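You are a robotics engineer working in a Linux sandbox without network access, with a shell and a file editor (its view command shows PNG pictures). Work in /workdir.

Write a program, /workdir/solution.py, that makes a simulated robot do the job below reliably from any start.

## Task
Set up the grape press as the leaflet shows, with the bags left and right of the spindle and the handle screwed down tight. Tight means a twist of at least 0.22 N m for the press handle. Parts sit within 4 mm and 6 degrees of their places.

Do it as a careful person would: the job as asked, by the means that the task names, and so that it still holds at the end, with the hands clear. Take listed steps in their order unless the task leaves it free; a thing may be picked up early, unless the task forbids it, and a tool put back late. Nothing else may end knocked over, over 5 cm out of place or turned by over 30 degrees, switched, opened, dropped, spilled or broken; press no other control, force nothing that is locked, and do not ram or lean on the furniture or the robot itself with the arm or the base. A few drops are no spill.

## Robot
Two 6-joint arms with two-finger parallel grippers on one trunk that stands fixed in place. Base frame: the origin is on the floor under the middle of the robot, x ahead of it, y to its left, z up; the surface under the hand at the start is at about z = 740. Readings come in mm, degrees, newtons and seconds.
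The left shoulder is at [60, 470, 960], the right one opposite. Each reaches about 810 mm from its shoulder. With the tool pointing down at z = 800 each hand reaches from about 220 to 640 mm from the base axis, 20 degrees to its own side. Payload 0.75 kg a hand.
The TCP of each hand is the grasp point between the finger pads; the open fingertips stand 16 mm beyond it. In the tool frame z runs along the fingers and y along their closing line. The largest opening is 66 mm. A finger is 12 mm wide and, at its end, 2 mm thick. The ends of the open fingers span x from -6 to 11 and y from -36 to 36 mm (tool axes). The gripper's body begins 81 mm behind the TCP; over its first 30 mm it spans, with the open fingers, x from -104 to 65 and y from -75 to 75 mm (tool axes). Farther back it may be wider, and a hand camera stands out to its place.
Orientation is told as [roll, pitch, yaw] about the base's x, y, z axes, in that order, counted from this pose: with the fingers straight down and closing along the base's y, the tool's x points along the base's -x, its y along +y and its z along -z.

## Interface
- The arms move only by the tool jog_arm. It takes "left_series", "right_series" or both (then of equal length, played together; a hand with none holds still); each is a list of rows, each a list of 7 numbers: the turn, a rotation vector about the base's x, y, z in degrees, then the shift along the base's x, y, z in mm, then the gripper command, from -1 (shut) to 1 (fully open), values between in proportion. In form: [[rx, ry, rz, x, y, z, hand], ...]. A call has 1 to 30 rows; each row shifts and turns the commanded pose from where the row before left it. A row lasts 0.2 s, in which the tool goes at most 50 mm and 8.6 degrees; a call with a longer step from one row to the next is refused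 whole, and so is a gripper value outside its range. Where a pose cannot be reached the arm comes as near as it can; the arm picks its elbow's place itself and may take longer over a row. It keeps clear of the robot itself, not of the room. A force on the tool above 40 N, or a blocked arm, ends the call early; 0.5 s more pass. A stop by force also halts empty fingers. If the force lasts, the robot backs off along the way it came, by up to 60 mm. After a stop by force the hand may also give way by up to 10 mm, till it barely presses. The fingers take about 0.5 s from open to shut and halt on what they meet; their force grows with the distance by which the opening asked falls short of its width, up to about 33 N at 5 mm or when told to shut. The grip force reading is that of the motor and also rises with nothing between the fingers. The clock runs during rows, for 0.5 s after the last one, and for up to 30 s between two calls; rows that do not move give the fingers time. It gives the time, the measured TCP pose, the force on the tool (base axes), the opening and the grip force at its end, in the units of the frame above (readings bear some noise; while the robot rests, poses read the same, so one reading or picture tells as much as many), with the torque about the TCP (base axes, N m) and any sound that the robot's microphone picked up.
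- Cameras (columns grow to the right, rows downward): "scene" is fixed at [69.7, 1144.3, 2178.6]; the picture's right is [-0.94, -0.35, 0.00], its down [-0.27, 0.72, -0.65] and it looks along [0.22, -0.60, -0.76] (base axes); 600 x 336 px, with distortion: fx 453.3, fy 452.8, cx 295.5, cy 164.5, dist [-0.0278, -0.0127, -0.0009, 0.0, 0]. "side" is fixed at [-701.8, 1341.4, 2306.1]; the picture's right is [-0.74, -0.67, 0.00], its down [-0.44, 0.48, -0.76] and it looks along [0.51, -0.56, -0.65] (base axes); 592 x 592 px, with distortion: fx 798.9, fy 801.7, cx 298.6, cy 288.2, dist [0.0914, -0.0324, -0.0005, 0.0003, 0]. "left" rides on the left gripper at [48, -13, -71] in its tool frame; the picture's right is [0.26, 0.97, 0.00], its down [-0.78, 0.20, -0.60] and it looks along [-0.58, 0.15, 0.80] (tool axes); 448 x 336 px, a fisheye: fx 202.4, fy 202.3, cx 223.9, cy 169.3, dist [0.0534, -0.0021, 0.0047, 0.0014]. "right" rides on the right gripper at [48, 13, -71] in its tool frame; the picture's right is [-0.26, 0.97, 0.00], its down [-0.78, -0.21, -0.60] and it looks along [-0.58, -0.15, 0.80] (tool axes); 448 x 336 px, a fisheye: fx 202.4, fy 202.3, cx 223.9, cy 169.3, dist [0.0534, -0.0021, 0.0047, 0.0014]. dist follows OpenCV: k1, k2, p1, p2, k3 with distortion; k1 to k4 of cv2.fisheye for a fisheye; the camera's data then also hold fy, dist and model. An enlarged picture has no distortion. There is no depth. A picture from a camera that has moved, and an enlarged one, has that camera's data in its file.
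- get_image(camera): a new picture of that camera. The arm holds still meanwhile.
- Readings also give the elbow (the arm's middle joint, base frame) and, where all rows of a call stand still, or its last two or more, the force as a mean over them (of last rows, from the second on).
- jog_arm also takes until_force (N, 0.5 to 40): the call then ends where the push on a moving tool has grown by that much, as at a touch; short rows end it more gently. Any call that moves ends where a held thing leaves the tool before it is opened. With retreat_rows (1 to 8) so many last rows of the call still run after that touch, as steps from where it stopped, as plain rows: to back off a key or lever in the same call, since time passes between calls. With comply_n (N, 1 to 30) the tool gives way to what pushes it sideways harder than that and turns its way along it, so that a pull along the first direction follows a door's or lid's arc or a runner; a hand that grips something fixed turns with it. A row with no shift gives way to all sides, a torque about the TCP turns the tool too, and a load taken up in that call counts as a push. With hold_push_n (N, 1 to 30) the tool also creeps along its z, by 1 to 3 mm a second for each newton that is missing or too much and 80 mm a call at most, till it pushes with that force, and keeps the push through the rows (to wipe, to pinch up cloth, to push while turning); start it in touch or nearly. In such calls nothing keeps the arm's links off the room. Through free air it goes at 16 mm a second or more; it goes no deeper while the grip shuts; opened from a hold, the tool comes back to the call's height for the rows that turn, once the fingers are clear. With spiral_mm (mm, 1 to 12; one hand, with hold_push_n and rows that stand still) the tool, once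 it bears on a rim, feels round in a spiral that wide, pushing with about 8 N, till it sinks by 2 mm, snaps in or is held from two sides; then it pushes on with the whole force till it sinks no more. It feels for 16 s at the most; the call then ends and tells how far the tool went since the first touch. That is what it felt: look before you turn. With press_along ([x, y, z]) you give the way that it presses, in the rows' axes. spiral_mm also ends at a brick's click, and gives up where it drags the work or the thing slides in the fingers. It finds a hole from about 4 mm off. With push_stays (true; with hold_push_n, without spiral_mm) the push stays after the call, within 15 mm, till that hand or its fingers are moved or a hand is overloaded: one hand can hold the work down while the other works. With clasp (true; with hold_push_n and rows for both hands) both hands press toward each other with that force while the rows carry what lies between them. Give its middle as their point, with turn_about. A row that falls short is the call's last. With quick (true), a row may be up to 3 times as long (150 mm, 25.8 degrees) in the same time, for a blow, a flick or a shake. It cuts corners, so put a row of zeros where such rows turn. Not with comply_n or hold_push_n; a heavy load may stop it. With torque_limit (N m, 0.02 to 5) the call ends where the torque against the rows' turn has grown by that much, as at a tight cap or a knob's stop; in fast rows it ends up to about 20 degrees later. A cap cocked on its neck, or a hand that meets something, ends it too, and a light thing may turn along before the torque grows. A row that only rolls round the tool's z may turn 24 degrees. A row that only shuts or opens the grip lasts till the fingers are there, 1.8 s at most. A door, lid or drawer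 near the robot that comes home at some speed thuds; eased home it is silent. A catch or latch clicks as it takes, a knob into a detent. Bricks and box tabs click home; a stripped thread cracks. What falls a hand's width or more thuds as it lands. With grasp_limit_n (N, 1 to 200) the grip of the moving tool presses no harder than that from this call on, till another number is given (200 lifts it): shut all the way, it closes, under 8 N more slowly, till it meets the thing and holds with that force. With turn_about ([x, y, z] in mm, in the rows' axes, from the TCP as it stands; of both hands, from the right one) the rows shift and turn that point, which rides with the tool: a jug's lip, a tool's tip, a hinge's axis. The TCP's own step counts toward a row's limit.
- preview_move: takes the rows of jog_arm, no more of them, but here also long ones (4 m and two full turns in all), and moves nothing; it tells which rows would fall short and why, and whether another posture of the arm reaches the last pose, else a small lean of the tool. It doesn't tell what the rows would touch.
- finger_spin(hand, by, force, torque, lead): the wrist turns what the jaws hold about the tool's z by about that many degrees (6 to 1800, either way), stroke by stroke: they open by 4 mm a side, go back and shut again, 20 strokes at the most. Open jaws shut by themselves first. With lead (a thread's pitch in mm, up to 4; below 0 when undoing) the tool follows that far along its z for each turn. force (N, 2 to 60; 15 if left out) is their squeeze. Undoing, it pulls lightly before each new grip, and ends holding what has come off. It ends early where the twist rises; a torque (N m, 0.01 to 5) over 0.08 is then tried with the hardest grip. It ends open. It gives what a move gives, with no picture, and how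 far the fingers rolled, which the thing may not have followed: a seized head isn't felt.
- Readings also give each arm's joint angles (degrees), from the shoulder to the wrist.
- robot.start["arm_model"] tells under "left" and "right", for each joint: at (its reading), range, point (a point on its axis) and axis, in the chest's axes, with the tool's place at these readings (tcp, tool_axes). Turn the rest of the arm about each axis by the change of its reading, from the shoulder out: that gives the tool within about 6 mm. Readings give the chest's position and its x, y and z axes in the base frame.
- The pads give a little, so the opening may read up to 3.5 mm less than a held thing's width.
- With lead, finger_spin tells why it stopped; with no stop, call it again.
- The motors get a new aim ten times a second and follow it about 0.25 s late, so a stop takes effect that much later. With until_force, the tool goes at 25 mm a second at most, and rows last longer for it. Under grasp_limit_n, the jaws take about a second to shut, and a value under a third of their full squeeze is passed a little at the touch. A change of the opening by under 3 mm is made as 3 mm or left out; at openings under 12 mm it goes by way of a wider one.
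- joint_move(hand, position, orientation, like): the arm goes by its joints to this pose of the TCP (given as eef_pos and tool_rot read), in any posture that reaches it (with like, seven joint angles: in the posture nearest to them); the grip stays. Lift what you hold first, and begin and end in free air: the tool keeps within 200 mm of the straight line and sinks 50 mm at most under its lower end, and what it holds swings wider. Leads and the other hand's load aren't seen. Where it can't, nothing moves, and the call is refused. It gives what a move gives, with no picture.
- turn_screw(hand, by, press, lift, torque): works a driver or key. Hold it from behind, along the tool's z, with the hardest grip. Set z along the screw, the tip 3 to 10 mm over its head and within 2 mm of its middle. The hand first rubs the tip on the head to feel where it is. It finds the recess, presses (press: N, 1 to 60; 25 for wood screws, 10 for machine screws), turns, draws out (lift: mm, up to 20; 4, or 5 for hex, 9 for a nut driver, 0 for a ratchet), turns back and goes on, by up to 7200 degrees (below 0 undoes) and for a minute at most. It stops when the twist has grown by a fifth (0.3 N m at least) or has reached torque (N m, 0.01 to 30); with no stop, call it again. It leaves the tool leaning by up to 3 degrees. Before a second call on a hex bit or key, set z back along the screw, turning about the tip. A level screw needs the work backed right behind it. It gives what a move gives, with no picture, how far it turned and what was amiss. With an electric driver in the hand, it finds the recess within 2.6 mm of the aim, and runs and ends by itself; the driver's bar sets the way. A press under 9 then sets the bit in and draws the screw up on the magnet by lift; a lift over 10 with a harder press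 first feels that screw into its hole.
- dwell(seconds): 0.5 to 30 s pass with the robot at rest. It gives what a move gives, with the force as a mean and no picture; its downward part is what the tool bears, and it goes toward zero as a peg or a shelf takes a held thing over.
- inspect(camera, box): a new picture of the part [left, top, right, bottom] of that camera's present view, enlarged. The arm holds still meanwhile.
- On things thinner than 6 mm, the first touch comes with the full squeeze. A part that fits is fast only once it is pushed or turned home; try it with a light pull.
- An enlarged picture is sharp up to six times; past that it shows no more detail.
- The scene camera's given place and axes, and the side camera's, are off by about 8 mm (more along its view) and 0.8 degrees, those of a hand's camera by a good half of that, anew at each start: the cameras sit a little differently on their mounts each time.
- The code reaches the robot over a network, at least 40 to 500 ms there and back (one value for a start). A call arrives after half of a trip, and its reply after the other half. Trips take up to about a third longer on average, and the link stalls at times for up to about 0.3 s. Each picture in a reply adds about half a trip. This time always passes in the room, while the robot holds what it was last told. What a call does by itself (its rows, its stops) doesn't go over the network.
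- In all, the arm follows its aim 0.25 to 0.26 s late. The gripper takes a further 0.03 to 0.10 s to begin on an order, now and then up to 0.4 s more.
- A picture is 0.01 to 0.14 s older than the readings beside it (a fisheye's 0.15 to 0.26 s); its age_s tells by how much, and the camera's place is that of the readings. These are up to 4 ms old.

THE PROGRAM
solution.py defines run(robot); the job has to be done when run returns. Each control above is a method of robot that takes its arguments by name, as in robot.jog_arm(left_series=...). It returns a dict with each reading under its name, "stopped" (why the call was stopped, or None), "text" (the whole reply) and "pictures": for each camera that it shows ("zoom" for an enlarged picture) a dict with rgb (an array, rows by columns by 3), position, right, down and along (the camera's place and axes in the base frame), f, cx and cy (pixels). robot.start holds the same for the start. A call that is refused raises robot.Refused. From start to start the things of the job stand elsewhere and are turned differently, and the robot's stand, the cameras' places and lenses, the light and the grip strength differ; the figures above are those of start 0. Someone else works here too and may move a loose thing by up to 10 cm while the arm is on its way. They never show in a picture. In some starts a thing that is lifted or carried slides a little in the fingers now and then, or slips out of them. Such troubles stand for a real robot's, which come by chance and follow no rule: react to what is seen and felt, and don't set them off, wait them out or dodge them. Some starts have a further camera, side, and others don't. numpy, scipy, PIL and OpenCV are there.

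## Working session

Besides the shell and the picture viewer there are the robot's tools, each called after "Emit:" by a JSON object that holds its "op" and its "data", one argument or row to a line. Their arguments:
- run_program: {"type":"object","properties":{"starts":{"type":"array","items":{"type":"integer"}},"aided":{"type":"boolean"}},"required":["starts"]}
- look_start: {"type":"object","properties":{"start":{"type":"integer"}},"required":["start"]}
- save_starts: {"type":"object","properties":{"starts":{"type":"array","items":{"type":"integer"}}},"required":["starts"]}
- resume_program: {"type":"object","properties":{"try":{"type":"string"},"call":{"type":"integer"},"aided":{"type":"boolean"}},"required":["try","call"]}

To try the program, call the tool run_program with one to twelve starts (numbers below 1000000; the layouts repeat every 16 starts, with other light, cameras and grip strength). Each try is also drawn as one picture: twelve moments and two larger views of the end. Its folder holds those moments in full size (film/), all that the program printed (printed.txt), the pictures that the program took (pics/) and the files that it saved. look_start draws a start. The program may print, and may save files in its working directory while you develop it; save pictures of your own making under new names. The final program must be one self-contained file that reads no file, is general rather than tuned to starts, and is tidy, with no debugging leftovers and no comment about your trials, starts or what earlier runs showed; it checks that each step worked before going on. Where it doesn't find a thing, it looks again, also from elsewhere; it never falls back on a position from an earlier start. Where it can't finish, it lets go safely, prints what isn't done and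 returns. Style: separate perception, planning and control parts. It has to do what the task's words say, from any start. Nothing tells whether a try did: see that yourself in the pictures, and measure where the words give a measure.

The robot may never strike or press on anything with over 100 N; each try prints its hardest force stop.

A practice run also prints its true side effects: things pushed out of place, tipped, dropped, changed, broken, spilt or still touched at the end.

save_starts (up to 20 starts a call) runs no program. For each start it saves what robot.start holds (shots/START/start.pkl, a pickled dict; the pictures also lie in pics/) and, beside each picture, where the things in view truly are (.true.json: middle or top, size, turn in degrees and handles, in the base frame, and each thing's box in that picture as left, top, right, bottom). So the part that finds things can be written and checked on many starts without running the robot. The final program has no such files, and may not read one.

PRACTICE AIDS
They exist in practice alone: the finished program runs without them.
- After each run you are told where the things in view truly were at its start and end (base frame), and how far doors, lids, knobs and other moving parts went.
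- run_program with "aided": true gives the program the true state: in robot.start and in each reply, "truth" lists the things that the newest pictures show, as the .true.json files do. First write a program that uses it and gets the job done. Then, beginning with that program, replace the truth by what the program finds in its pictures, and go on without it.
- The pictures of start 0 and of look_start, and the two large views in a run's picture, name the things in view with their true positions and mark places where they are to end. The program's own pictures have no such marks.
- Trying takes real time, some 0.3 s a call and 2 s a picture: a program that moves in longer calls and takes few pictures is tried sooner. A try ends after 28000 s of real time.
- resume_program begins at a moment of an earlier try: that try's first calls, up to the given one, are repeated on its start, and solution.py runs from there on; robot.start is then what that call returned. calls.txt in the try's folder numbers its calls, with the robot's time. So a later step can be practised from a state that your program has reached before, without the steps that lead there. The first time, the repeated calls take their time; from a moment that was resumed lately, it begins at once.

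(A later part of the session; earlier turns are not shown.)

```bash
cd /workdir; cat src/80_task.py src/77_winding.py
```

```text
# ======================================================================================
# The task
# ======================================================================================

SLIDE_FROM = 2.6  # a bag that stands farther than this from its place is shifted
MOST_CARRIES = 11  # for one place


class Assembly:
    """Sets the press up, step by step."""

    def __init__(self, cell):
        self.cell, self.handler = cell, Handler(cell)
        self.done = []  # the things in their places, in the leaflet's order
        self.carries = self.failures = 0  # with the present part
        self.option = None  # the hold that is being tried

    def places_left(self):
        return leaflet_places(self.cell.base)[len(self.done):]

    def rests(self):
        """Where the present part may be put down to be taken anew: a stave in a free socket or in the rack."""
        cell, (place, *later) = self.cell, self.places_left()
        if place.kind is not STAVE:
            return table_rests(place.kind, cell.base, cell.things)
        rests = [rest for rest in later if rest.kind is STAVE]
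        rests += [Place(STAVE, upright(stave.pose, TABLE_Z + RACK_FLOOR), RACK_TOP - RACK_FLOOR) for stave in cell.vacated
                  if stave.kind is STAVE and not stave.fallen() and abs(stave.pose[2, 3] - TABLE_Z - RACK_FLOOR) < 3]
        return [rest for rest in rests if all(rest.miss(stave.pose)[0] > 15 for stave in cell.loose(STAVE))]

    def find_lost(self, place):
        """Look for parts that have gone astray: where they were last, where they were taken up, and in the place."""
        cell = self.cell
        for thing in cell.loose(place.kind):
            if thing.lost:
                taken_at = [before.pose for before in cell.vacated[-1:] if before.kind is thing.kind]
                near = [pose for pose in [*taken_at, *place.poses] if np.hypot(*(pose - thing.pose)[:2, 3]) < 40]
                arm = cell.find_again(thing, [thing.pose, *near])
                if arm and place.miss(thing.pose)[0] < 12:
                    self.handler.check(thing, [arm], [0.7, 0.7, 2, 2, 2, 1.5])

    def tow(self, kind):
        """Drag a part that is too hemmed in to be taken up into the open."""
        cell = self.cell
        for thing in cell.loose(kind):
            plan = thing.pose[2, 3] < TABLE_Z + 1 and plan_tow(cell.models, cell.base, cell.things, thing)
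            if plan:
                self.option, target = plan
                print('tow call', cell.arms['left'].robot.n, self.option.hand, 'w', self.option.grasp.width, 'cost %.1f' % self.option.cost, (target - thing.pose)[:2, 3].round())  # DEV
                return self.handler.slide(thing, self.option, target)
        raise GiveUp(f"no hand can bring the {kind.name} to its place")

    def carry(self, place):
        """Bring a part to the place, or to a rest on the way there."""
        cell = self.cell
        self.carries += 1
        if self.carries > MOST_CARRIES:
            raise GiveUp(f"the {place.kind.name} does not come to sit well")
        carry = plan_carry(cell.models, cell.things, cell.loose(place.kind), place, self.rests)
        if carry is None:
            return self.tow(place.kind)
        print(place.kind.name, 'call', cell.arms['left'].robot.n, carry.pick.hand, 'tilt', round(angle_between(carry.pick.grasp.pose[:3, 2], -UP)), 'w', round(carry.pick.grasp.width), 'drop', round(carry.drop_off.drop), 'cost %.1f' % carry.cost, carry.place is place)  # DEV
        self.option = carry.pick
        self.handler.pick(carry.thing, carry.pick)
        self.option = carry.drop_off
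        self.handler.set_down(cell.arms[carry.pick.hand], carry.place, carry.drop_off)

    def carry_on(self, arm, place):
        """Set down what a hand still holds after trouble: in the place, or on a rest to take it anew."""
        cell = self.cell
        plan = self.failures % 4 < 3 and plan_drop_off(arm, cell.things, [place])
        plan = plan or plan_drop_off(arm, cell.things, self.rests()) or plan_drop_off(arm, cell.things, [place])
        if not plan:
            raise GiveUp(f"there is nowhere to put the {place.kind.name}")
        self.option = plan[1]
        self.handler.set_down(arm, *plan)

    def slide(self, bag, place):
        """Shift a bag that stands near its place. Tells whether a hand could get at it."""
        situation = Situation(self.cell.models, BAG, self.cell.others(bag))
        options = [option for gap in (11, 14, 18) for option in situation.picks(bag.pose, gap=gap) if option]
        self.option = cheapest(option for option in options if apply(option.grasp.pose, PAD)[2] < BAG.height - 7)
        if self.option:
            print('slide call', self.cell.arms['left'].robot.n, self.option.hand, 'tilt', round(angle_between(self.option.grasp.pose[:3, 2], -UP)), 'pad', apply(self.option.grasp.pose, PAD).round(), 'gap', self.option.gap, 'cost %.1f' % self.option.cost)  # DEV
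            self.handler.slide(bag, self.option, place.pose)
        return bool(self.option)

    def install(self):
        """Work on the next place until a part is seen to sit in it."""
        cell = self.cell
        if self.failures % 4 == 2:
            cell.check_base()
        place, slides = self.places_left()[0], 0
        for arm in cell.arms.values():
            if arm.load:
                self.carry_on(arm, place)
        while True:
            self.find_lost(place)
            thing = min(cell.loose(place.kind), key=lambda thing: place.miss(thing.pose)[0])
            distance, angle = place.miss(thing.pose)
            if distance < 12: print('   miss', round(distance, 1), round(angle, 1))  # DEV
            if place.kind is BAG and slides < 3 and distance < 12 and angle < 15 and (distance > SLIDE_FROM or angle > 3.5):
                slides += 1
                if self.slide(thing, place):
                    continue
            if distance < 3.3 and angle < 4.5:
                print(f"The {place.kind.name} sits {distance:.1f} mm and {angle:.1f} degrees from its place.")
                thing.in_place = True
                return thing
            self.carry(place)

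    def try_to_install(self):
        """Count the failures, and from the second on shun the postures at which they happened."""
        try:
            return self.install()
        except Trouble:
            self.failures += 1
            if self.failures > 1 and self.option:
                self.cell.models[self.option.hand].awkward.append(solve_joints(self.option.hand, self.option.tool()))
            raise

    def screw_down(self):
        seat = leaflet_places(self.cell.base)[-2].pose[2, 3] + WASHER.height
        twist = Winder(self.handler, self.done[-1], seat).tighten()
        print(f"The handle is tight: it took a twist of {twist:.2f} N m.")

    def build(self):
        while self.places_left():
            print('==', len(self.done))  # DEV
            self.done.append(self.cell.persist(self.try_to_install, attempts=12))
            self.carries, self.failures, self.option = 0, 0, None
            for model in self.cell.models.values():
                model.awkward.clear()
            CHECKPOINT(f'done{len(self.done) - 1}', self)  # DEV
        self.cell.persist(self.screw_down, attempts=6)

    def withdraw(self):
        """Put down whatever a hand still holds, and take both arms out of the way."""
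        cell = self.cell
        for arm in sorted(cell.arms.values(), key=lambda arm: not arm.load):
            plan = arm.load and plan_drop_off(arm, cell.things, table_rests(arm.load.kind, cell.base, cell.things))
            if plan:
                self.handler.set_down(arm, *plan)
            cell.park(arm)


def run(robot):
    cell = Workcell(robot)
    assembly = Assembly(cell)
    try:
        for step in (cell.wake, cell.calibrate_arms, cell.survey):
            cell.persist(step)
        CHECKPOINT('survey', assembly)  # DEV
        assembly.build()
        print("The press is set up.")
    except (GiveUp, robot.Refused) as reason:
        left = [place.kind.name for place in leaflet_places(np.eye(4))[len(assembly.done):]]
        print(f"Not done: {reason}. Still to do: {', '.join(left + ['tightening the handle'])}.")
        cell.recover()
    try:
        cell.persist(assembly.withdraw, attempts=5)
    except (GiveUp, robot.Refused) as reason:
        print(f"The arms are not put away: {reason}.")


class Winder:
    """Screws the handle down: half turns with a bar between the open fingers, then small steps with the bar pinched.

    A handle that resists pries the pinching fingers apart, which shows a twist that the noisy torque reading may not.
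    """
    STRIDE, BACK = 7.0, 46.0  # degrees per row, and how far the fingers draw back between strokes
    PLAY = 12.0  # degrees by which the bar trails the open fingers
    SHALLOW = 4.0  # how far the fingers draw back to have the bar between their pads
    PINCH_FROM = 80.0  # degrees before the seat
    PRIED, TIGHT = 1.5, 0.4  # millimetres of opening; N m as read, give or take 0.15 N m of the joints' friction

    def __init__(self, handler, handle, seat):
        self.handler, self.cell, self.handle, self.seat = handler, handler.cell, handle, seat
        self.crank = Crank(self.cell.models, self.cell.base)
        self.arm = self.cell.arms[self.crank.hand]

    def screwed(self, angle):
        """The handle's pose after so many more degrees."""
        return shift(z=-THREAD_PITCH * angle / 360) @ self.handle.pose @ turn(2, -angle)

    def angle_left(self):
        """Degrees to go until the handle meets the washer."""
        return 360 * (self.handle.pose[2, 3] - self.seat) / THREAD_PITCH

    def fork(self, sweep, back=0.0):
        return shift(z=0.25 * back) @ self.crank.tool(sweep, self.handle.pose[2, 3], 0.85 * back)

    def sweeps(self, start, end):
        return np.linspace(start, end, int(abs(end - start) / self.STRIDE) + 2)[1:]

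    def look(self, doubt=8.0):
        """Measure how far the handle has turned; it stays on the spindle."""
        self.handler.check(self.handle, [self.arm], [0.7, 0.7, doubt, 1, 1, 1.2])
        self.handle.pose = shift(*self.crank.axis[:2], self.handle.pose[2, 3]) @ turn(2, heading(self.handle.pose[:, 0]))
        print('   handle z %.1f sweep %.0f yaw %.0f' % (self.handle.pose[2, 3], self.crank.handle_sweep(self.handle.pose), heading(self.handle.pose[:, 0])), 'call', self.arm.robot.n)  # DEV

    def straddle(self, back=0.0):
        """Put the open fingers round the bar that is to be pushed next. Returns its sweep."""
        start = self.crank.handle_sweep(self.handle.pose)
        self.arm.settle(self.fork(start, 25), Crank.FORK, 2.0, tries=2)
        self.arm.settle(self.fork(start, back), Crank.FORK, 1.5, 1.5, tries=3)
        return start

    def draw_back(self, sweep):
        """Leave the bar at a sweep, go over the one that is to be pushed next and look."""
        way_back = self.sweeps(sweep, self.crank.handle_sweep(self.handle.pose))
        self.arm.trace([self.fork(sweep, back) for back in (self.SHALLOW, self.SHALLOW, 10, 22, 34, self.BACK)]
                       + [self.fork(sweep, self.BACK) for sweep in way_back])
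        self.look()

    def push(self, most):
        """Up to half a turn with the open fingers."""
        start = self.straddle()
        self.arm.trace([self.fork(sweep) for sweep in self.sweeps(start, min(Crank.LAST, start + most + self.PLAY))])
        end = self.crank.sweep(self.arm.pose()) - self.PLAY
        self.handle.pose = self.screwed(end - start)
        self.draw_back(end)

    def pinch(self):
        """Up to half a turn with the bar pinched. Returns the twist that it took, if the handle got tight."""
        arm = self.arm
        aim = reached = self.straddle(self.SHALLOW)
        arm.open_to(0)
        width, twist, tight = arm.opening, 0.0, False
        print('   pinch', width, arm.finger_force)  # DEV
        while aim < Crank.LAST and not tight:
            aim += 5 if aim - reached < 7 else 3
            arm.trace([self.fork(aim, self.SHALLOW)])
            before, reached = reached, self.crank.sweep(arm.pose())
            self.handle.pose = self.screwed(reached - before)
            print('    sweep %.0f got %.1f' % (aim, reached), 'open', arm.opening, arm.moment, arm.force, arm.miss(self.fork(aim, self.SHALLOW), Crank.FORK).round(1), PROBE(arm))  # DEV
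            if not 4 < arm.opening < 17 or aim - reached > 30:
                raise Trouble("the handle does not follow the fingers")
            width, twist = min(width, arm.opening), arm.moment[2]
            tight = arm.opening - width > self.PRIED * (1 if twist > self.TIGHT else 2)
        arm.trace([self.fork(reached, self.SHALLOW)])
        arm.open_to(Crank.OPENING)
        self.draw_back(reached)
        return twist if tight else None

    def tighten(self):
        """Returns the twist with which the handle ends."""
        arm, crank = self.arm, self.crank
        later = [raised(arm, self.fork(sweep)) for sweep in self.sweeps(crank.FIRST, crank.LAST)]
        self.cell.travel(arm, raised(arm, self.fork(crank.handle_sweep(self.handle.pose), self.BACK + 10)), later)
        arm.open_to(crank.OPENING)
        self.look(20)
        for _ in range(16):
            if self.angle_left() > self.PINCH_FROM:
                self.push(self.angle_left() - self.PINCH_FROM / 2)
            elif (twist := self.pinch()) is not None:
                return twist
        raise Trouble("the handle does not get tight")
```

```bash
cd /workdir; cat src/10_geometry.py src/20_robot_model.py
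```

```text
"""Sets up the grape press: bags, staves, hoop, board, spacers, washer, handle.

Units are millimetres and degrees, poses are 4x4 matrices in the robot's base frame.
The file has five parts: models, perception, planning, control and the task itself.
"""
import functools
import itertools

import cv2
import numpy as np
from scipy.spatial import ConvexHull
from scipy.spatial.transform import Rotation


# ======================================================================================
# Geometry
# ======================================================================================

UP = np.array([0.0, 0.0, 1.0])


def turn(axis, angle):
    """Rotation (or a stack of them) about coordinate axis 0, 1 or 2, as a pose."""
    angle = np.radians(angle)
    i, j = (axis + 1) % 3, (axis + 2) % 3
    pose = np.tile(np.eye(4), np.shape(angle) + (1, 1))
    pose[..., i, i] = pose[..., j, j] = np.cos(angle)
    pose[..., j, i] = np.sin(angle)
    pose[..., i, j] = -np.sin(angle)
    return pose


def shift(x=0.0, y=0.0, z=0.0):
    pose = np.eye(4)
    pose[:3, 3] = x, y, z
    return pose


def screw(step):
    """Pose from a rotation vector and a shift."""
    pose = shift(*step[3:6])
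    pose[:3, :3] = cv2.Rodrigues(np.radians(np.asarray(step[:3], float)))[0]
    return pose


def rotation_vector(matrix):
    return Rotation.from_matrix(matrix[..., :3, :3]).as_rotvec(degrees=True)


def step_between(start, end):
    """Rotation vector and shift, both in the base's axes, that take one pose to another."""
    return np.r_[rotation_vector(end @ inverse(start)), end[:3, 3] - start[:3, 3]]


def poses_toward(start, end, shift_per_step, turn_per_step):
    """Poses in even steps along the straight way; the start is left out."""
    step = step_between(start, end)
    count = int(max(np.linalg.norm(step[3:]) / shift_per_step, np.linalg.norm(step[:3]) / turn_per_step)) + 1
    return [shift(*start[:3, 3]) @ screw(step * (i + 1) / count) @ shift(*-start[:3, 3]) @ start for i in range(count)]


def inverse(pose):
    result = np.eye(4)
    result[:3, :3] = pose[:3, :3].T
    result[:3, 3] = -pose[:3, :3].T @ pose[:3, 3]
    return result


def rigid(pose):
    """The pose without the skew that rounding builds up."""
    return screw(np.r_[rotation_vector(pose), pose[:3, 3]])


def apply(pose, points):
    """Points carried by a pose, or by each of a stack of poses."""
    points = np.asarray(points, float)
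    origin = pose[..., :3, 3] if points.ndim == 1 else pose[..., None, :3, 3]
    return points @ np.swapaxes(pose[..., :3, :3], -1, -2) + origin


def unit(vector):
    return vector / (np.linalg.norm(vector, axis=-1, keepdims=True) + 1e-12)


def angle_between(a, b):
    return np.degrees(np.arccos(np.clip(np.sum(unit(a) * unit(b), -1), -1, 1)))


def wrap(angle, period=360.0):
    return (angle + period / 2) % period - period / 2


def heading(vector):
    return np.degrees(np.arctan2(vector[..., 1], vector[..., 0]))


def polar(radius, azimuth, z=0.0):
    azimuth = np.radians(azimuth)
    return np.stack(np.broadcast_arrays(radius * np.cos(azimuth), radius * np.sin(azimuth), z), -1)


def robust_fit(residuals, start, robust_rows, scale, iterations=3):
    """Gauss-Newton; the first robust_rows residuals lose weight beyond scale."""
    x = np.array(start, float)
    for _ in range(iterations):
        r = residuals(x)
        jacobian = np.array([(residuals(x + 1e-3 * e) - r) / 1e-3 for e in np.eye(len(x))]).T
        weight = np.ones(len(r))
        weight[:robust_rows] = 1 / (1 + (r[:robust_rows] / scale) ** 2)
        normal = jacobian.T @ (jacobian * weight[:, None]) + 1e-9 * np.eye(len(x))
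        x -= np.linalg.solve(normal, jacobian.T @ (weight * r))
    return x


class Solid:
    """A convex body, given by its corners."""

    def __init__(self, corners):
        self.corners = np.array(corners, float)
        self.hull = ConvexHull(self.corners)
        self.planes = np.unique(np.round(self.hull.equations, 4), axis=0)
        self.centre = (self.corners.min(0) + self.corners.max(0)) / 2
        self.radius = np.linalg.norm(self.corners - self.centre, axis=1).max()

    def surface(self, spacing):
        """Points about spacing apart that cover the body's faces and include its corners."""
        points = [self.corners]
        for a, b, c in self.corners[self.hull.simplices]:
            n = int(np.ceil(2 * max(np.linalg.norm([b - a, c - a, c - b], axis=1)) / spacing))
            s, t = np.array([(i, j) for i in range(n + 1) for j in range(n + 1 - i)]).T / n
            points.append(a + np.outer(s, b - a) + np.outer(t, c - a))
        points = np.vstack(points)
        first = np.unique(np.floor(points / spacing), axis=0, return_index=True)[1]
        return points[np.union1d(first, np.arange(len(self.corners)))]

    def clearance(self, points):
        """At least this far the nearest of the points lies outside."""
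        return (points @ self.planes[:, :3].T + self.planes[:, 3]).max(1).min()

    def blocks(self, eye, points, grow):
        """Which of the points this body, grown on all sides, hides from the eye."""
        sight = points - eye
        nearest = np.clip(sight @ (self.centre - eye) / (sight ** 2).sum(1), 0, 1)
        hidden = np.linalg.norm(eye + nearest[:, None] * sight - self.centre, axis=1) < self.radius + 2 * abs(grow)
        slope = sight[hidden] @ self.planes[:, :3].T
        slope[np.abs(slope) < 1e-9] = 1e-9
        crossing = (grow - self.planes @ np.append(eye, 1)) / slope
        enter = np.where(slope < 0, crossing, 0).max(1, initial=0)
        leave = np.where(slope > 0, crossing, 1).min(1, initial=1)
        hidden[hidden] = enter < leave
        return hidden


def box(x, y, z):
    return Solid(list(itertools.product(x, y, z)))


def circle(radius, z=0.0, sides=48):
    return polar(radius, np.arange(sides) * 360 / sides, z)


def octagon(apothem, z=0.0):
    return polar(apothem / np.cos(np.pi / 8), 22.5 + 45 * np.arange(8), z)


def rectangle(half_x, half_y, z=0.0):
    return np.array([[half_x, -half_y, z], [half_x, half_y, z], [-half_x, half_y, z], [-half_x, -half_y, z]], float)


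def loft(*outlines):
    return Solid(np.vstack(outlines))


def disc(radius, low, high, bevel):
    return loft(circle(radius - bevel, low), circle(radius, low + bevel),
                circle(radius, high - bevel), circle(radius - bevel, high))


def edge_samples(starts, ends, faces, crease, spacing):
    """Rows of point, direction, the normals of the two faces that meet there, and a crease flag."""
    lengths = np.linalg.norm(ends - starts, axis=1)
    along = np.arange(spacing / 2, lengths.sum(), spacing)
    index = np.searchsorted(np.cumsum(lengths), along)
    direction = unit(ends - starts)[index]
    points = ends[index] - direction * (np.cumsum(lengths)[index] - along)[:, None]
    return np.c_[points, direction, faces[index].reshape(-1, 6), crease[index]]


def solid_edges(solid, spacing, creases=True):
    """Edges of a body. Gentle ones count only where they form its outline."""
    hull = solid.hull
    facet, corner = np.nonzero(hull.neighbors > np.arange(len(hull.neighbors))[:, None])
    faces = hull.equations[np.c_[facet, hull.neighbors[facet, corner]], :3]
    ends = solid.corners[hull.simplices[facet[:, None], (corner[:, None] + [1, 2]) % 3]]
    bend = angle_between(faces[:, 0], faces[:, 1])
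    real = bend > 0.5
    return edge_samples(ends[real, 0], ends[real, 1], faces[real], (bend[real] > 35) & creases, spacing)


def rim_edges(outline, spacing, facing=UP):
    """A closed line drawn on a face, such as the mouth of a bore."""
    count = len(outline)
    return edge_samples(outline, np.roll(outline, -1, 0), np.tile(facing, (count, 2, 1)), np.ones(count), spacing)


def cord_edges(outline, radius, spacing):
    """Lines along a round cord that follows a level outline; two of them form its outline in any view."""
    line = rim_edges(outline, spacing)
    outward = np.cross(line[:, 3:6], UP)

    def around(angle):
        return np.cos(np.radians(angle)) * outward + np.sin(np.radians(angle)) * UP

    return np.vstack([np.c_[line[:, :3] + radius * around(angle), line[:, 3:6], around(angle - 15), around(angle + 15),
                            np.zeros(len(line))] for angle in range(0, 360, 30)])


def placed_edges(edges, pose):
    vectors = edges[:, 3:12].reshape(-1, 3, 3) @ pose[:3, :3].T
    return np.c_[apply(pose, edges[:, :3]), vectors.reshape(-1, 9), edges[:, 12]]


# ======================================================================================
# Model of the robot
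# ======================================================================================

HANDS = ("left", "right")
OTHER = {"left": "right", "right": "left"}
MIRROR = {"left": -1.0, "right": 1.0}
SHOULDER = {"left": np.array([60.0, 470.0, 960.0]), "right": np.array([60.0, -470.0, 960.0])}
UPPER_ARM = np.array([59.55, 0.0, 300.0])
FOREARM = 300.0
HAND_LENGTH = 199.7
MAX_OPENING = 66.0
# Working ranges: short of the stops, of the stretched elbow and of the straight wrist.
JOINT_LOW = np.array([-60.0, -70.0, 28.0, -165.0, 16.0, -168.0])
JOINT_HIGH = np.array([125.0, 69.0, 138.0, 165.0, 120.0, 168.0])
PARKED = np.array([5.0, -25.0, 105.0, 0.0, 85.0, 0.0])
TOOL_DOWN = np.diag([-1.0, 1.0, -1.0, 1.0])
CAMERA_ON_TOOL = {"left": np.array([48.0, -13.0, -71.0]), "right": np.array([48.0, 13.0, -71.0])}


def arm_frames(hand, joints):
    """Frames after each of the six joints, and the tool's; joints may be a stack."""
    q, mirror = np.asarray(joints, float), MIRROR[hand]
    waist = shift(*SHOULDER[hand]) @ turn(2, mirror * q[..., 0])
    upper = waist @ turn(1, q[..., 1])
    fore = upper @ shift(*UPPER_ARM) @ turn(1, q[..., 2] - 90)
    roll = fore @ shift(FOREARM) @ turn(0, mirror * q[..., 3])
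    wrist = roll @ turn(1, q[..., 4])
    flange = wrist @ turn(0, mirror * q[..., 5])
    return waist, upper, fore, roll, wrist, flange, flange @ shift(HAND_LENGTH) @ turn(1, 90)


def tool_pose(hand, joints):
    return arm_frames(hand, joints)[-1]


def solve_joints(hand, pose, least_elbow=0.0):
    """Joint angles for a tool pose or a stack of them; what is too far away is pointed at."""
    mirror = MIRROR[hand]
    wrist = pose[..., :3, 3] - HAND_LENGTH * pose[..., :3, 2] - SHOULDER[hand]
    upper, crank = np.linalg.norm(UPPER_ARM), np.degrees(np.arctan2(UPPER_ARM[0], UPPER_ARM[2]))
    bend = np.arccos(np.clip(((wrist ** 2).sum(-1) - upper ** 2 - FOREARM ** 2) / (2 * upper * FOREARM), -1, 1))
    bend = np.maximum(bend, np.radians(least_elbow - crank))
    lean = (np.arctan2(np.hypot(wrist[..., 0], wrist[..., 1]), wrist[..., 2])
            - np.arctan2(FOREARM * np.sin(bend), upper + FOREARM * np.cos(bend)))
    waist, shoulder, elbow = heading(wrist), np.degrees(lean) - crank, np.degrees(bend) + crank
    m = turn(1, 90 - shoulder - elbow) @ turn(2, -waist) @ pose @ turn(1, -90)
    roll = np.degrees(np.arctan2(m[..., 1, 0], -m[..., 2, 0]))
    pitch = np.degrees(np.arccos(np.clip(m[..., 0, 0], -1, 1)))
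    spin = np.degrees(np.arctan2(m[..., 0, 1], m[..., 0, 2]))
    return np.stack([mirror * waist, shoulder, elbow, mirror * roll, pitch, mirror * spin], -1)


def joint_torques(hand, frames, forces, direction=-UP):
    """Torque on each joint, in N m, of parallel forces given as (last joint that bears it, newtons, place)."""
    torques = []
    for index, (frame, axis) in enumerate(zip(frames, (2, 1, 1, 0, 1, 0))):
        lever = sum(force * (place - frame[..., :3, 3]) for link, force, place in forces if link >= index)
        sense = 1.0 if axis == 1 else MIRROR[hand]
        torques.append(1e-3 * sense * np.sum(frame[..., :3, axis] * np.cross(lever, direction), -1))
    return np.stack(torques, -1)


def gravity_torques(hand, joints):
    frames = arm_frames(hand, joints)
    _, upper, fore, _, wrist, flange, _ = frames
    return joint_torques(hand, frames, [
        (1, 7.75, apply(upper, 0.72 * UPPER_ARM)), (2, 3.14, apply(fore, [105, 0, 0])), (3, 4.02, apply(fore, [249, 0, 0])),
        (4, 1.13, apply(wrist, [47, 0, 0])), (5, 7.6, apply(flange, [111, 0, 18]))])


class ArmModel:
    """How an arm's true joint angles and its camera differ from what it reports."""
    SAG = np.array([0.0, 0.005, -0.07, -0.03, 0.03, 0.0])  # degrees per N m of its own weight
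    # Prior spread of the errors: joint offsets, extra sag, turn and shift of the camera.
    SPREAD = np.r_[1.5, 1.5, 1.5, 3, 3, 3, 0.001, 0.03, 0.05, 0.1, 0.3, 0.1, [0.45] * 3, [5.0] * 3]

    def __init__(self, hand, nominal_mount, errors=np.zeros(18)):
        self.hand, self.nominal_mount, self.errors = hand, nominal_mount, errors
        self.mount = nominal_mount @ screw(errors[12:])
        self.awkward = []  # postures at which something went wrong

    def misreading(self, joints):
        return self.errors[:6] + (self.SAG + self.errors[6:12]) * gravity_torques(self.hand, joints)

    def true_joints(self, readings):
        return readings + self.misreading(readings)

    def readings(self, joints):
        return joints - self.misreading(joints - self.errors[:6])

    def camera(self, joints):
        return tool_pose(self.hand, joints) @ self.mount

    def room(self, joints):
        """Degrees left to the nearest end of a working range; negative beyond it."""
        stops = self.errors[:6] * [1, 1, 0, 1, 0, 1]
        return np.minimum(joints - stops - JOINT_LOW, JOINT_HIGH - joints + stops).min(-1)


def finger(side):
    """One finger of the shut gripper in the tool frame."""
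    sections = [(16, -4, 7, 0, 2), (-43, -27, 23, 3, 24), (-80, -29, 28, 5, 26)]
    return Solid([(x, side * y, z) for z, x0, x1, y0, y1 in sections for x in (x0, x1) for y in (y0, y1)])


class GripperShape:
    """The hand's solids and surface points in the tool frame."""

    def __init__(self, hand):
        lens = CAMERA_ON_TOOL[hand][1]
        self.fingers = {side: finger(side) for side in (-1, 1)}
        self.lens_block = box((37, 62), (lens - 10, lens + 10), (-94, -69))
        self.body = [box((-40, 28), (-78, 78), (-112, -80)), box((-110, -40), (-21, 21), (-138, -90)),
                     box((-45, 30), (-32, 32), (-225, -112))]
        parts = [(self.fingers[-1].surface(5), -0.5), (self.fingers[1].surface(5), 0.5),
                 (self.lens_block.surface(6), 0)] + [(solid.surface(11), 0) for solid in self.body]
        self.shut_points = np.vstack([points for points, _ in parts])
        self.travel = np.vstack([np.tile([0, share, 0], (len(points), 1)) for points, share in parts])
        self.sparse = np.unique(np.floor(self.shut_points / 18), axis=0, return_index=True)[1]

    def points(self, opening):
        return self.shut_points + opening * self.travel

    def swept(self, narrow, wide):
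        """The hand's points at the wide opening, and its fingertips' at the narrow one."""
        return np.vstack([self.points(wide), self.points(narrow)[self.shut_points[:, 2] > 0]])

    def solids(self, pose, opening):
        placed = [(solid, pose @ shift(y=side * opening / 2)) for side, solid in self.fingers.items()]
        return placed + [(solid, pose) for solid in self.body]


GRIPPER = {hand: GripperShape(hand) for hand in HANDS}
FOREARM_SOLID = box((-30, FOREARM + 25), (-32, 32), (-28, 28))
FOREARM_POINTS = FOREARM_SOLID.surface(28)
UPPER_ARM_SOLID = box((-30, 90), (-35, 35), (-30, 330))
# Balls (x, y, z, radius) that cover the hand, in the tool frame.
HAND_BALLS = np.array([[0, 22, -15, 40], [0, -22, -15, 40], [0, 45, -75, 52], [0, -45, -75, 52], [45, 0, -82, 35],
                       [-75, 0, -114, 48], [-8, 0, -135, 55], [-8, 0, -195, 55]], float)


def arm_solids(hand, joints, opening):
    _, upper, fore, _, _, _, tool = arm_frames(hand, joints)
    return [(UPPER_ARM_SOLID, upper), (FOREARM_SOLID, fore)] + GRIPPER[hand].solids(tool, opening)


def arm_balls(hand, joints, load=np.empty((0, 4))):
    """Centres and radii of balls that cover an arm; load adds balls that ride with the tool."""
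    _, upper, fore, _, _, _, tool = arm_frames(hand, joints)
    riding = np.vstack([HAND_BALLS, load])
    centres = [apply(upper, np.outer([0.5, 0.75, 1], UPPER_ARM)),
               apply(fore, np.outer([0.2, 0.4, 0.6, 0.8], [FOREARM, 0, 0])), apply(tool, riding[:, :3])]
    return np.concatenate(centres, -2), np.r_[[60] * 3, [52] * 4, riding[:, 3]]
```

```bash
cd /workdir; cat src/30_parts.py src/40_perception.py
```

```text
# ======================================================================================
# Models of the press and its parts
# ======================================================================================

TABLE_Z = 740.0
TABLE_EDGE = -235.0  # along x, from the middle of the base
# Heights in the base's own frame, whose origin lies on the table under the spindle.
DISH_FLOOR, SOCKET_TOP, THREAD_START, SPINDLE_TIP = 40.0, 60.0, 208.5, 221.7
SOCKET_APOTHEM = 66.7
HOOP_DEPTH = 19.0  # how far the staves reach into the hoop
THREAD_PITCH, BAR_HEIGHT = 3.0, 18.0  # the latter over the handle's underside
RACK_FLOOR, RACK_TOP = 6.0, 24.0
RACK_SLOTS = [shift(x, y, RACK_FLOOR) for x in (-66, -22, 22, 66) for y in (-40, 40)]
PAD = np.array([1.5, 0.0, 11.0])  # where the fingertips bear, in the tool frame


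class Grasp:
    """A way to hold a part: the tool's pose in the part's frame and the width between the pads."""

    def __init__(self, pose, width, cost=0.0):
        self.pose, self.width, self.cost = pose, width, cost


def pinch(pad, toward, tilt, roll, width, cost=0.0):
    """The grasp with the pads at a point and the fingers tilted from straight down toward an azimuth."""
    pose = shift(*pad) @ turn(2, toward) @ turn(1, -tilt) @ TOOL_DOWN @ turn(2, roll) @ shift(*-PAD)
    return Grasp(pose, width, cost + 0.01 * tilt)


def pad_height(lowest, tilt):
    """Height of the pads when the fingertips' lowest corner is at the given height."""
    return lowest + 5 * np.cos(np.radians(tilt)) + 5.5 * np.sin(np.radians(tilt))


def leanings(most, step=5):
    return itertools.product(range(0, most + 1, step), (0, 180))


class Kind:
    """What is known about a sort of part; its origin is the middle of its underside."""

    def __init__(self, name, solids, edges=(), grasps=(), symmetry=1, most_drop=0.0, pick_gap=14.0, release_gap=8.0,
                 shell=None, roughness=0.25, leans=(0,), tows=()):
        self.name, self.solids, self.grasps, self.leans = name, solids, list(grasps), leans
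        self.tows = self.grasps + list(tows)  # the grasps that are good enough to drag it over the table
        self.shell, self.roughness = shell or solids, roughness  # what the eye sees of it, and how closely
        self.edges = np.vstack([np.empty((0, 13)), *edges])
        self.symmetry, self.round = symmetry, symmetry > 8
        self.turns = turn(2, np.arange(symmetry) * 360.0 / symmetry)
        self.most_drop, self.pick_gap, self.release_gap = most_drop, pick_gap, release_gap
        self.corners = np.vstack([solid.corners for solid in solids])
        self.height = self.corners[:, 2].max()
        self.middle = np.array([0, 0, self.height / 2])
        self.radius = np.linalg.norm(self.corners - self.middle, axis=1).max()

    def points(self):
        """Points that cover the part, and the opening of a ring."""
        points = np.vstack([solid.surface(12) for solid in ([Solid(self.corners)] if self.symmetry == 8 else self.solids)])
        return points[np.unique(np.floor(points / 10), axis=0, return_index=True)[1]]


def stave_kind():
    body = loft(rectangle(3.5, 19.5, 0), rectangle(5, 21, 1.5), rectangle(5, 21, 113.5), rectangle(3.5, 19.5, 115))
    grasps = []
    for tilt, roll in leanings(85):
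        for depth in (17, 11):
            shallow = 0.06 * (17 - depth)
            grasps.append(pinch((0, -6 * np.sin(np.radians(tilt)), 115 - depth), 90, tilt, roll, 10, shallow))
            grasps.append(pinch((0, 0, 115 - depth), 0, tilt, roll, 42, shallow + 0.3))
        if tilt >= 45:
            grasps.append(pinch((5 - pad_height(1.5, 90 - tilt), 0, 104), 0, tilt, roll, 42, 1.0))
    return Kind("stave", [body], [solid_edges(body, 2)], grasps, symmetry=2, most_drop=15)


BAG_RADIUS, BAG_CENTRE = 54.0, -31.0


def segment(radius, chord, z, centre=BAG_CENTRE + 1.1):
    """Outline of a circle cut off at some distance from its centre."""
    half_angle = np.degrees(np.arccos(chord / radius))
    return polar(radius, np.linspace(-half_angle, half_angle, 25), z) + [centre, 0, 0]


def bag_kind():
    body = loft(*(segment(BAG_RADIUS, 8, z, BAG_CENTRE) for z in (0, 70)))
    cloth = loft(segment(48.7, 9.7, 0), segment(50.7, 7, 10), segment(52.5, 6.7, 25), segment(53, 6.6, 50),
                 segment(51.7, 6.8, 60), segment(45.7, 11, 69.5))
    edges = [solid_edges(cloth, 2, creases=False), cord_edges(segment(53.8, 6, 34.5), 0.9, 2.5)]
    grasps = []
    for (tilt, roll), sense, lowest, aside in itertools.product(leanings(65), (-1, 1), (48, 54, 59), (8, 14, 19)):
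        thickness = np.sqrt(BAG_RADIUS ** 2 - aside ** 2) + BAG_CENTRE + 23
        grasps.append(pinch((thickness / 2 - 23, -sense * aside, pad_height(lowest, tilt)), 90 * sense, tilt, roll,
                            thickness, 0.03 * aside + 0.05 * (lowest - 48)))
    return Kind("bag", [body], edges, grasps, most_drop=14, pick_gap=18, release_gap=5, shell=[cloth], roughness=0.7,
                leans=tuple(range(-24, 25, 6)))


def hoop_kind():
    walls = [loft(*(octagon(apothem, z)[[i - 1, i]] for apothem, z in ((76, 0), (73, 0), (76, 22), (62.8, 22), (62.8, 19))))
             for i in range(8)]
    edges = [solid_edges(loft(octagon(76, 0), octagon(76, 22)), 3), rim_edges(octagon(62.8, 22), 3)]
    grasps = [pinch((69.25, 0, pad_height(10, tilt)), 90 * sense, tilt, roll, 13.5)
              for (tilt, roll), sense in itertools.product(leanings(60), (-1, 1))]
    return Kind("hoop", walls, edges, grasps, symmetry=8, most_drop=16, pick_gap=18)


def round_kind(name, layers, mouth, lowest, most_drop):
    """A part turned about its bore, from (radius, bottom, top, bevel) layers; it is held by the top one."""
    solids = [disc(*layer) for layer in layers]
    radius, _, top, _ = layers[-1]
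    edges = [solid_edges(solid, layers[0][0] / 18) for solid in solids]
    edges += [rim_edges(circle(mouth, top), 1.5), rim_edges(circle(7, top + 7 - mouth), 1.5)]
    grasps = [pinch((0, 0, pad_height(lowest, tilt)), 0, tilt, roll, 2 * radius) for tilt, roll in leanings(60)]
    return Kind(name, solids, edges, grasps, symmetry=24, most_drop=most_drop)


def handle_kind():
    along_x = shift(z=BAR_HEIGHT) @ turn(1, 90)
    arms = [Solid(apply(along_x, np.vstack([circle(4.5, sense * end, 24) for end in (15, 58)]))) for sense in (-1, 1)]
    ball = np.vstack([circle(9.2 * np.cos(slope), 9.2 * np.sin(slope), 16) for slope in np.radians(range(-60, 61, 30))])
    solids = [disc(17, 0, 22, 0.8), *arms, *(Solid(ball + [sense * 64.2, 0, BAR_HEIGHT]) for sense in (-1, 1))]
    edges = [solid_edges(solid, 1.5, creases=solid is solids[0]) for solid in solids] + [rim_edges(circle(8, 22), 1.5)]

    def clear_of(bodies, grasps):
        fingers = GRIPPER["left"].points(grasps[0].width)
        return [grasp for grasp in grasps if min(body.clearance(apply(grasp.pose, fingers)) for body in bodies) > 1.5]

    by_hub = [pinch((0, 0, pad_height(5, tilt)), toward, tilt, roll, 34, 0.01 * abs(toward))
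              for tilt, roll in leanings(60) for toward in range(-50, 51, 10)]
    by_bar = [Grasp(shift(z=BAR_HEIGHT) @ turn(0, lean) @ pinch((reach, 0, -3), toward, tilt, roll, 9).pose, 9,
                    0.01 * (reach + tilt + abs(lean)))
              for tilt, roll in leanings(45, 15) for toward in (0, 180) for reach in (32, 45) for lean in range(-45, 46, 15)]
    return Kind("handle", solids, edges, clear_of(solids[1:], by_hub), symmetry=2,
                tows=clear_of([solids[0], *solids[3:]], by_bar))


def base_kind():
    dish = loft(circle(101.2, 38, 90), circle(104.85, 56, 90))
    spindle = loft(circle(6, DISH_FLOOR, 24), circle(6, SPINDLE_TIP - 6, 24), circle(4, SPINDLE_TIP, 24))
    spout = loft(*(np.array([[-95, -27, z], [-95, 27, z], [-129, -14, z], [-129, 14, z]]) for z in (36, 56)))
    socket = np.vstack([rim_edges(rectangle(6.83 + wall, 22.7 + wall, SOCKET_TOP), 4) for wall in (-1.4, 1.4)])
    sockets = [placed_edges(socket, turn(2, 45 * i) @ shift(x=SOCKET_APOTHEM)) for i in range(8)]
    rim = solid_edges(dish, 4, creases=False)
    rim = rim[(rim[:, 0] > -95) & (np.abs(rim[:, 5]) < 0.5)]
    collar = loft(octagon(75, DISH_FLOOR), octagon(75, SOCKET_TOP - 0.5))
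    return Kind("base", [dish, collar, spout, spindle], [rim, solid_edges(spindle, 4, creases=False), *sockets])


def rack_kinds():
    plate = loft(rectangle(92, 80, 0), rectangle(92, 80, RACK_TOP))
    staves = [Solid(apply(slot, STAVE.corners)) for slot in RACK_SLOTS]
    full = Kind("rack of staves", [plate, *staves], [placed_edges(STAVE.edges, slot) for slot in RACK_SLOTS], symmetry=2)
    return Kind("rack", [plate], [solid_edges(plate, 4)], symmetry=2), full


STAVE, BAG, HOOP, HANDLE = stave_kind(), bag_kind(), hoop_kind(), handle_kind()
STAVE_FLIP = shift(z=STAVE.height) @ turn(1, 180)  # both ends are alike
BOARD = round_kind("board", [(57, 0, 14, 1), (20, 14, 30, 1)], mouth=7.6, lowest=17, most_drop=30)
SPACER = round_kind("spacer", [(26, 0, 24, 0.8)], mouth=8.9, lowest=5, most_drop=20)
WASHER = round_kind("washer", [(21, 0, 9, 0.8)], mouth=8.8, lowest=1, most_drop=10)
BASE, (RACK, FULL_RACK) = base_kind(), rack_kinds()
LEAFLET = Kind("leaflet", [box((x, 450), (-265, 265), (0, z)) for x, z in ((190, 70), (210, 150), (235, 240), (260, 330))])
STAND = Kind("robot stand", [box((-100, 185), (-640, 640), (0, 105))])
UNSEEN = Kind("unseen things", [box((230, 900), (-800, 800), (0, 240)), box((690, 900), (-800, 800), (0, 330))])
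MOVED = Kind("parts that someone may have moved", [box((-250, 300), (-680, 680), (0, 60))])
CLUTTER = Kind("unseen parts", [box((-250, 300), (-680, 680), (0, 125))])


class Place:
    """A pose at which to set a part down. From mouth above it on, a socket or the spindle leaves little room.

    On the way down to the mouth the part keeps aside, along its own x. A place with play does not centre the part.
    """

    def __init__(self, kind, pose, mouth=0.0, aside=0.0, yaws=(0,), play=False):
        self.kind, self.pose, self.mouth, self.yaws, self.play = kind, pose, mouth, np.array(yaws), play
        self.poses, self.detour = pose @ turn(2, self.yaws), shift(*aside * pose[:3, 0])
        self.snug = mouth > 0 and not aside

    def miss(self, pose):
        """Distance and angle by which a pose of the part is off this place."""
        relative = inverse(self.pose) @ pose
        yaw = 0.0 if self.kind.round else np.abs(wrap(heading(relative[:3, 0]) - self.yaws, 360 / self.kind.symmetry)).min()
        return (np.linalg.norm(apply(relative, self.kind.middle) - self.kind.middle),
                np.hypot(yaw, angle_between(relative[:3, 2], UP)))


def leaflet_places(base):
    """The places of the parts in the leaflet's order, far staves first; the handle's is where the thread begins."""
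    depth = SOCKET_TOP - DISH_FLOOR
    places = [Place(BAG, base @ turn(2, yaw) @ shift(x=-BAG_CENTRE, z=DISH_FLOOR), depth, aside=20) for yaw in (90, -90)]
    places += [Place(STAVE, base @ turn(2, yaw) @ shift(x=SOCKET_APOTHEM, z=DISH_FLOOR), depth)
               for yaw in (0, -45, 45, -90, 90, -135, 135, 180)]
    places.append(Place(HOOP, base @ shift(z=DISH_FLOOR + STAVE.height - HOOP_DEPTH), HOOP_DEPTH, play=True))
    level = DISH_FLOOR + BAG.height
    for kind in (BOARD, SPACER, SPACER, WASHER):
        places.append(Place(kind, base @ shift(z=level), SPINDLE_TIP - level))
        level += kind.height
    return places + [Place(HANDLE, base @ shift(z=THREAD_START), SPINDLE_TIP - THREAD_START, yaws=range(0, 180, 15))]


def upright(pose, level):
    """The pose of a part that stands on a level."""
    return shift(pose[0, 3], pose[1, 3], level) @ turn(2, heading(pose[:3, 0]))


class Thing:
    """A part as the robot believes it to lie."""

    def __init__(self, kind, pose):
        self.kind, self.pose = kind, pose
        self.in_place = self.lost = False

    def found_at(self, pose):
        on_table = pose[2, 3] < TABLE_Z + 3 and angle_between(pose[:3, 2], UP) < 5
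        self.pose, self.lost = upright(pose, TABLE_Z) if on_table else pose, False
        if self.fallen():
            lowest = apply(pose, self.kind.corners)[:, 2].min()
            self.pose = shift(z=max(0, TABLE_Z - lowest)) @ pose

    def fallen(self):
        return self.kind is STAVE and angle_between(self.pose[:3, 2], UP) > 4

    def screens(self):
        """Whether it is a true shape that hides what is behind it, and no mere space to keep out of."""
        return len(self.kind.edges) > 0 or self.kind is STAND

    def middle(self):
        return apply(self.pose, self.kind.middle)

    def solids(self):
        return [(solid, self.pose) for solid in self.kind.solids]


# ======================================================================================
# Perception
# ======================================================================================

class View:
    """A picture, the pose of the camera that took it, and the solids known to be in its way."""

    def __init__(self, picture, pose, screens=()):
        self.picture, self.rgb, self.pose, self.screens = picture, picture["rgb"], pose, list(screens)
        self.focal = np.array([picture["f"], picture.get("fy", picture["f"])])
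        self.centre = np.array([picture["cx"], picture["cy"]])
        self.fisheye = np.array(picture["dist"][:4]) if picture.get("model") == "fisheye" else None
        self.size = np.array(self.rgb.shape[1::-1])
        self.doubt = None  # how far the camera may be from its pose along each axis, where that matters

    @property
    def eye(self):
        return self.pose[:3, 3]

    def behind(self, screens):
        """The same view with more things known to be in its way."""
        return View(self.picture, self.pose, self.screens + screens)

    def bend(self, angle):
        return angle * np.polyval(np.append(self.fisheye[::-1], 1), angle ** 2)

    def project(self, points):
        local = (points - self.eye) @ self.pose[:3, :3]
        if self.fisheye is None:
            scale = 1 / np.maximum(local[..., 2], 1e-3)
        else:
            radius = np.hypot(local[..., 0], local[..., 1]) + 1e-9
            scale = self.bend(np.minimum(np.arctan2(radius, local[..., 2]), 1.6)) / radius
        return local[..., :2] * scale[..., None] * self.focal + self.centre

    def rays(self, pixels):
        flat = (np.asarray(pixels, float) - self.centre) / self.focal
        radius = np.linalg.norm(flat, axis=-1, keepdims=True) + 1e-9
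        table = np.linspace(0, 1.5, 300)
        angle = np.arctan(radius) if self.fisheye is None else np.interp(radius, self.bend(table), table)
        return np.concatenate([flat / radius * np.sin(angle), np.cos(angle)], -1) @ self.pose[:3, :3].T

    def on_level(self, pixels, z):
        rays = self.rays(pixels)
        return self.eye + rays * (z - self.eye[2]) / np.minimum(rays[..., 2:], -1e-3)

    def frames(self, pixels, border=3):
        inside = ((pixels >= border) & (pixels <= self.size - 1 - border)).all(-1)
        return inside if self.fisheye is None else inside & (np.linalg.norm(pixels - self.centre, axis=-1) < 235)

    def smooth(self):
        return cv2.GaussianBlur(self.rgb.astype(np.float32), (0, 0), 0.8)

    def clear(self):
        """Mask of the pixels whose line of sight reaches the table."""
        pixels = np.dstack(np.meshgrid(*(np.arange(1.5, size, 4) for size in self.size)))
        behind = hidden(self.eye, self.on_level(pixels, TABLE_Z).reshape(-1, 3), self.screens, 2.0)
        mask = self.frames(pixels, 0) & ~behind.reshape(pixels.shape[:2])
        return cv2.resize(mask.astype(np.float32), tuple(map(int, self.size)))

    def tints(self):
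        """Logarithms of red over green, blue over green, and green, each against the table's."""
        pixels = np.dstack(np.meshgrid(*(np.arange(0, size, 4) for size in self.size)))
        x, y, _ = np.moveaxis(self.on_level(pixels, TABLE_Z), -1, 0)
        table = (self.clear[::4, ::4] > 0.9) & (x > 320) & (x < 700) & (np.abs(y) < 550)
        colours = self.smooth[::4, ::4][table] if table.sum() > 50 else self.smooth.reshape(-1, 3)
        red, green, blue = np.moveaxis(np.log((self.smooth + 4) / (np.median(colours, 0) + 4)), -1, 0)
        return np.dstack([red - green, blue - green, green])

    def edge_maps(self):
        """Edge strength and direction (as a vector of doubled angle), ever more blurred."""
        gx, gy = (contrast(cv2.Sobel(self.smooth, -1, *order) / 4, self.smooth) for order in ((1, 0), (0, 1)))
        field = np.dstack([(gx * gx - gy * gy).sum(2), 2 * (gx * gy).sum(2)])
        energy = (gx * gx + gy * gy).sum(2)
        floor = 0.04 ** 2 + 4 * np.median(energy) + 0.7 * cv2.GaussianBlur(energy, (0, 0), 1.5)
        field /= (energy + floor)[..., None]
        return {blur: cv2.GaussianBlur(field, (0, 0), blur) for blur in (1, 2, 4, 8)}


def contrast(change, colour):
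    """A colour change relative to the brightness, with changes of hue counted double."""
    tone = unit(colour + 10)
    lighter = np.sum(change * tone, -1, keepdims=True) * tone
    return (2 * change - lighter) / (np.linalg.norm(colour, axis=-1, keepdims=True) + 40)


def sample(image, pixels):
    grid = pixels.reshape(len(pixels), -1, 2).astype(np.float32)
    values = cv2.remap(image, grid, None, cv2.INTER_LINEAR, borderMode=cv2.BORDER_REPLICATE)
    return values.reshape(pixels.shape[:-1] + image.shape[2:])


def hidden(eye, points, screens, grow):
    result = np.zeros(len(points), bool)
    for solid, pose in screens:
        back = inverse(pose)
        result |= solid.blocks(apply(back, eye), apply(back, points), grow)
    return result


def facing_edges(kind, pose, eye):
    """The edges of a part that show from the eye if nothing else is in the way."""
    edges = placed_edges(kind.edges, pose)
    front = np.einsum("nfk,nk->nf", edges[:, 6:12].reshape(-1, 2, 3), eye - edges[:, :3]) > 0
    edges = edges[(front[:, 0] != front[:, 1]) | (front.all(1) & (edges[:, 12] > 0))]
    return edges[~hidden(eye, edges[:, :3], [(solid, pose) for solid in kind.shell], -0.3)]


NUDGE = 0.01  # of the prior spread, for derivatives


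class Trace:
    """A part's visible edges in one view, and how they move there with each of the nudges."""

    def __init__(self, view, kind, pose, nudges, most=500):
        edges = facing_edges(kind, pose, view.eye)
        edges = edges[view.frames(view.project(edges[:, :3]))]
        edges = edges[~hidden(view.eye, edges[:, :3], view.screens, 2.0)]
        edges = edges[::max(1, len(edges) // most)]
        self.view, self.points = view, edges[:, :3]
        self.pixels = view.project(self.points)
        self.tangents = unit(view.project(self.points + 0.1 * edges[:, 3:6]) - self.pixels)
        self.normals = self.tangents[:, ::-1] * [-1, 1]
        self.motion = (view.project(apply(nudges, self.points)) - self.pixels) / NUDGE
        self.across = np.einsum("knc,nc->nk", self.motion, self.normals)
        self.slack = max(1.0, kind.roughness * view.focal[0] / np.linalg.norm(apply(pose, kind.middle) - view.eye))  # pixels

    def support(self, guesses, blur, stride):
        """How well the picture's edges agree with each guess."""
        pixels = self.pixels[::stride] + np.tensordot(guesses, self.motion[:, ::stride], 1)
        nx, ny = self.normals[::stride].T
        field = sample(self.view.edge_maps[blur], pixels)
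        return field[..., 0] @ (nx * nx - ny * ny) + field[..., 1] @ (2 * nx * ny)

    def nearest_edges(self, reach):
        """For each point the offset across it to the best edge nearby, and that edge's strength."""
        steps = np.arange(-reach - 1, reach + 1.1, 0.5)
        grid = (self.pixels[:, None, None] + self.normals[:, None, None] * steps[:, None, None]
                + self.tangents[:, None, None] * np.arange(-3, 3.1, 1.5)[:, None])
        colours = sample(self.view.smooth, grid).mean(2)
        strength = np.linalg.norm(contrast(colours[:, 2:] - colours[:, :-2], colours.mean(1, keepdims=True)), axis=-1)
        before, peak, after = strength[:, :-2], strength[:, 1:-1], strength[:, 2:]
        steps = steps[2:-2]
        merit = np.where((peak >= before) & (peak >= after), np.sqrt(peak) / (1 + (steps / reach) ** 2), 0)
        best = np.arange(len(merit)), merit.argmax(1)
        fine = 0.25 * (before[best] - after[best]) / np.minimum(before[best] - 2 * peak[best] + after[best], -1e-9)
        return steps[best[1]] + np.clip(fine, -0.5, 0.5), peak[best] * (merit[best] > 0)


class Fit:
    """A measured pose, the share and number of edge points found where it puts them, and its doubt."""

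    def __init__(self, pose, share=0.0, count=0, doubt=np.full(6, np.inf)):
        self.pose, self.share, self.count, self.doubt = pose, share, count, doubt


def search_pose(traces, rng, swarm=1200):
    """The best-supported guess, in units of the spread, by a swarm that closes in on it."""
    across = np.vstack([trace.across for trace in traces])
    stiffness, size = across.T @ across / len(across), across.shape[1]
    stride = max(1, len(across) // 200)
    guesses = rng.normal(size=(swarm, size)) * rng.choice([0.5, 1.2], (swarm, 1))
    blurs = [blur for blur in (8, 4, 4, 2, 2, 1, 1) if blur <= max(2, np.sqrt(np.trace(stiffness)) / 2)]
    for blur in blurs:
        support = sum(trace.support(guesses, blur, stride) for trace in traces)
        merit = support / max(support.max(), 1e-6) - 0.012 * (guesses ** 2).sum(1)
        elite = guesses[np.argsort(-merit)[:swarm // 20]]
        scatter = np.linalg.cholesky(np.linalg.inv(4 * np.eye(size) + 3 * stiffness / blur ** 2))
        guesses = np.vstack([elite, np.repeat(elite, 19, 0) + rng.normal(size=(19 * len(elite), size)) @ scatter.T])
    return guesses[0]


def fit_pose(kind, pose, views, spread, frame=None, seed=0):
    """Match a part's edges to the views. Spread: the prior turns and shifts in the frame's axes."""
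    frame = pose @ shift(*kind.middle) if frame is None else frame
    spread, doubted = np.array(spread, float), [view for view in views if view.doubt is not None]
    x = np.zeros(6 + 3 * len(doubted))

    def seen_from(view, x):
        """The part's pose as one view has it: each doubted view has a shift of its own."""
        moved = frame @ screw(x[:6] * spread) @ inverse(frame) @ pose
        return shift(*x[6:].reshape(-1, 3)[doubted.index(view)] * view.doubt) @ moved if view in doubted else moved

    def trace_in(view):
        now = seen_from(view, x)
        return Trace(view, kind, now, np.array([seen_from(view, x + step) for step in NUDGE * np.eye(len(x))]) @ inverse(now))

    for reach in (None, 3, 2, 1.5):
        traces = [trace for trace in map(trace_in, views) if len(trace.points) >= 12]
        if not traces:
            return Fit(pose)
        if reach is None:
            x = search_pose(traces, np.random.default_rng(seed))
            continue
        offsets, strengths = map(np.concatenate, zip(*(trace.nearest_edges(reach * trace.slack) for trace in traces)))
        slack = np.concatenate([np.full(len(trace.points), trace.slack) for trace in traces])
        offsets, across = offsets / slack, np.vstack([trace.across for trace in traces]) / slack[:, None]
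        trust, step = strengths ** 2 / (strengths ** 2 + 0.025 ** 2), np.zeros(len(x))
        for _ in range(4):
            weights = trust / (1 + ((offsets - across @ step) / (reach / 3)) ** 2) / 1.5 ** 2
            information = across.T @ (across * weights[:, None]) + np.eye(len(x))
            step = np.linalg.solve(information, across.T @ (weights * offsets) - x)
        x = x + step
    good = (np.abs(offsets - across @ step) < 1.0) & (strengths > 0.015)
    return Fit(rigid(seen_from(None, x)), good.mean(), good.sum(), np.sqrt(np.diag(np.linalg.inv(information)))[:6] * spread)


def best_fit(kind, pose, views, spread, frame=None, widenings=(1, 2, 4)):
    """Fit with ever wider priors until most of the edges are found."""
    fits = []
    for seed, widening in enumerate(widenings):
        fits.append(fit_pose(kind, pose, views, widening * np.array(spread), frame, seed))
        if fits[-1].share > 0.78:
            break
    return max(fits, key=lambda fit: fit.share - 0.03 * fits.index(fit))
```

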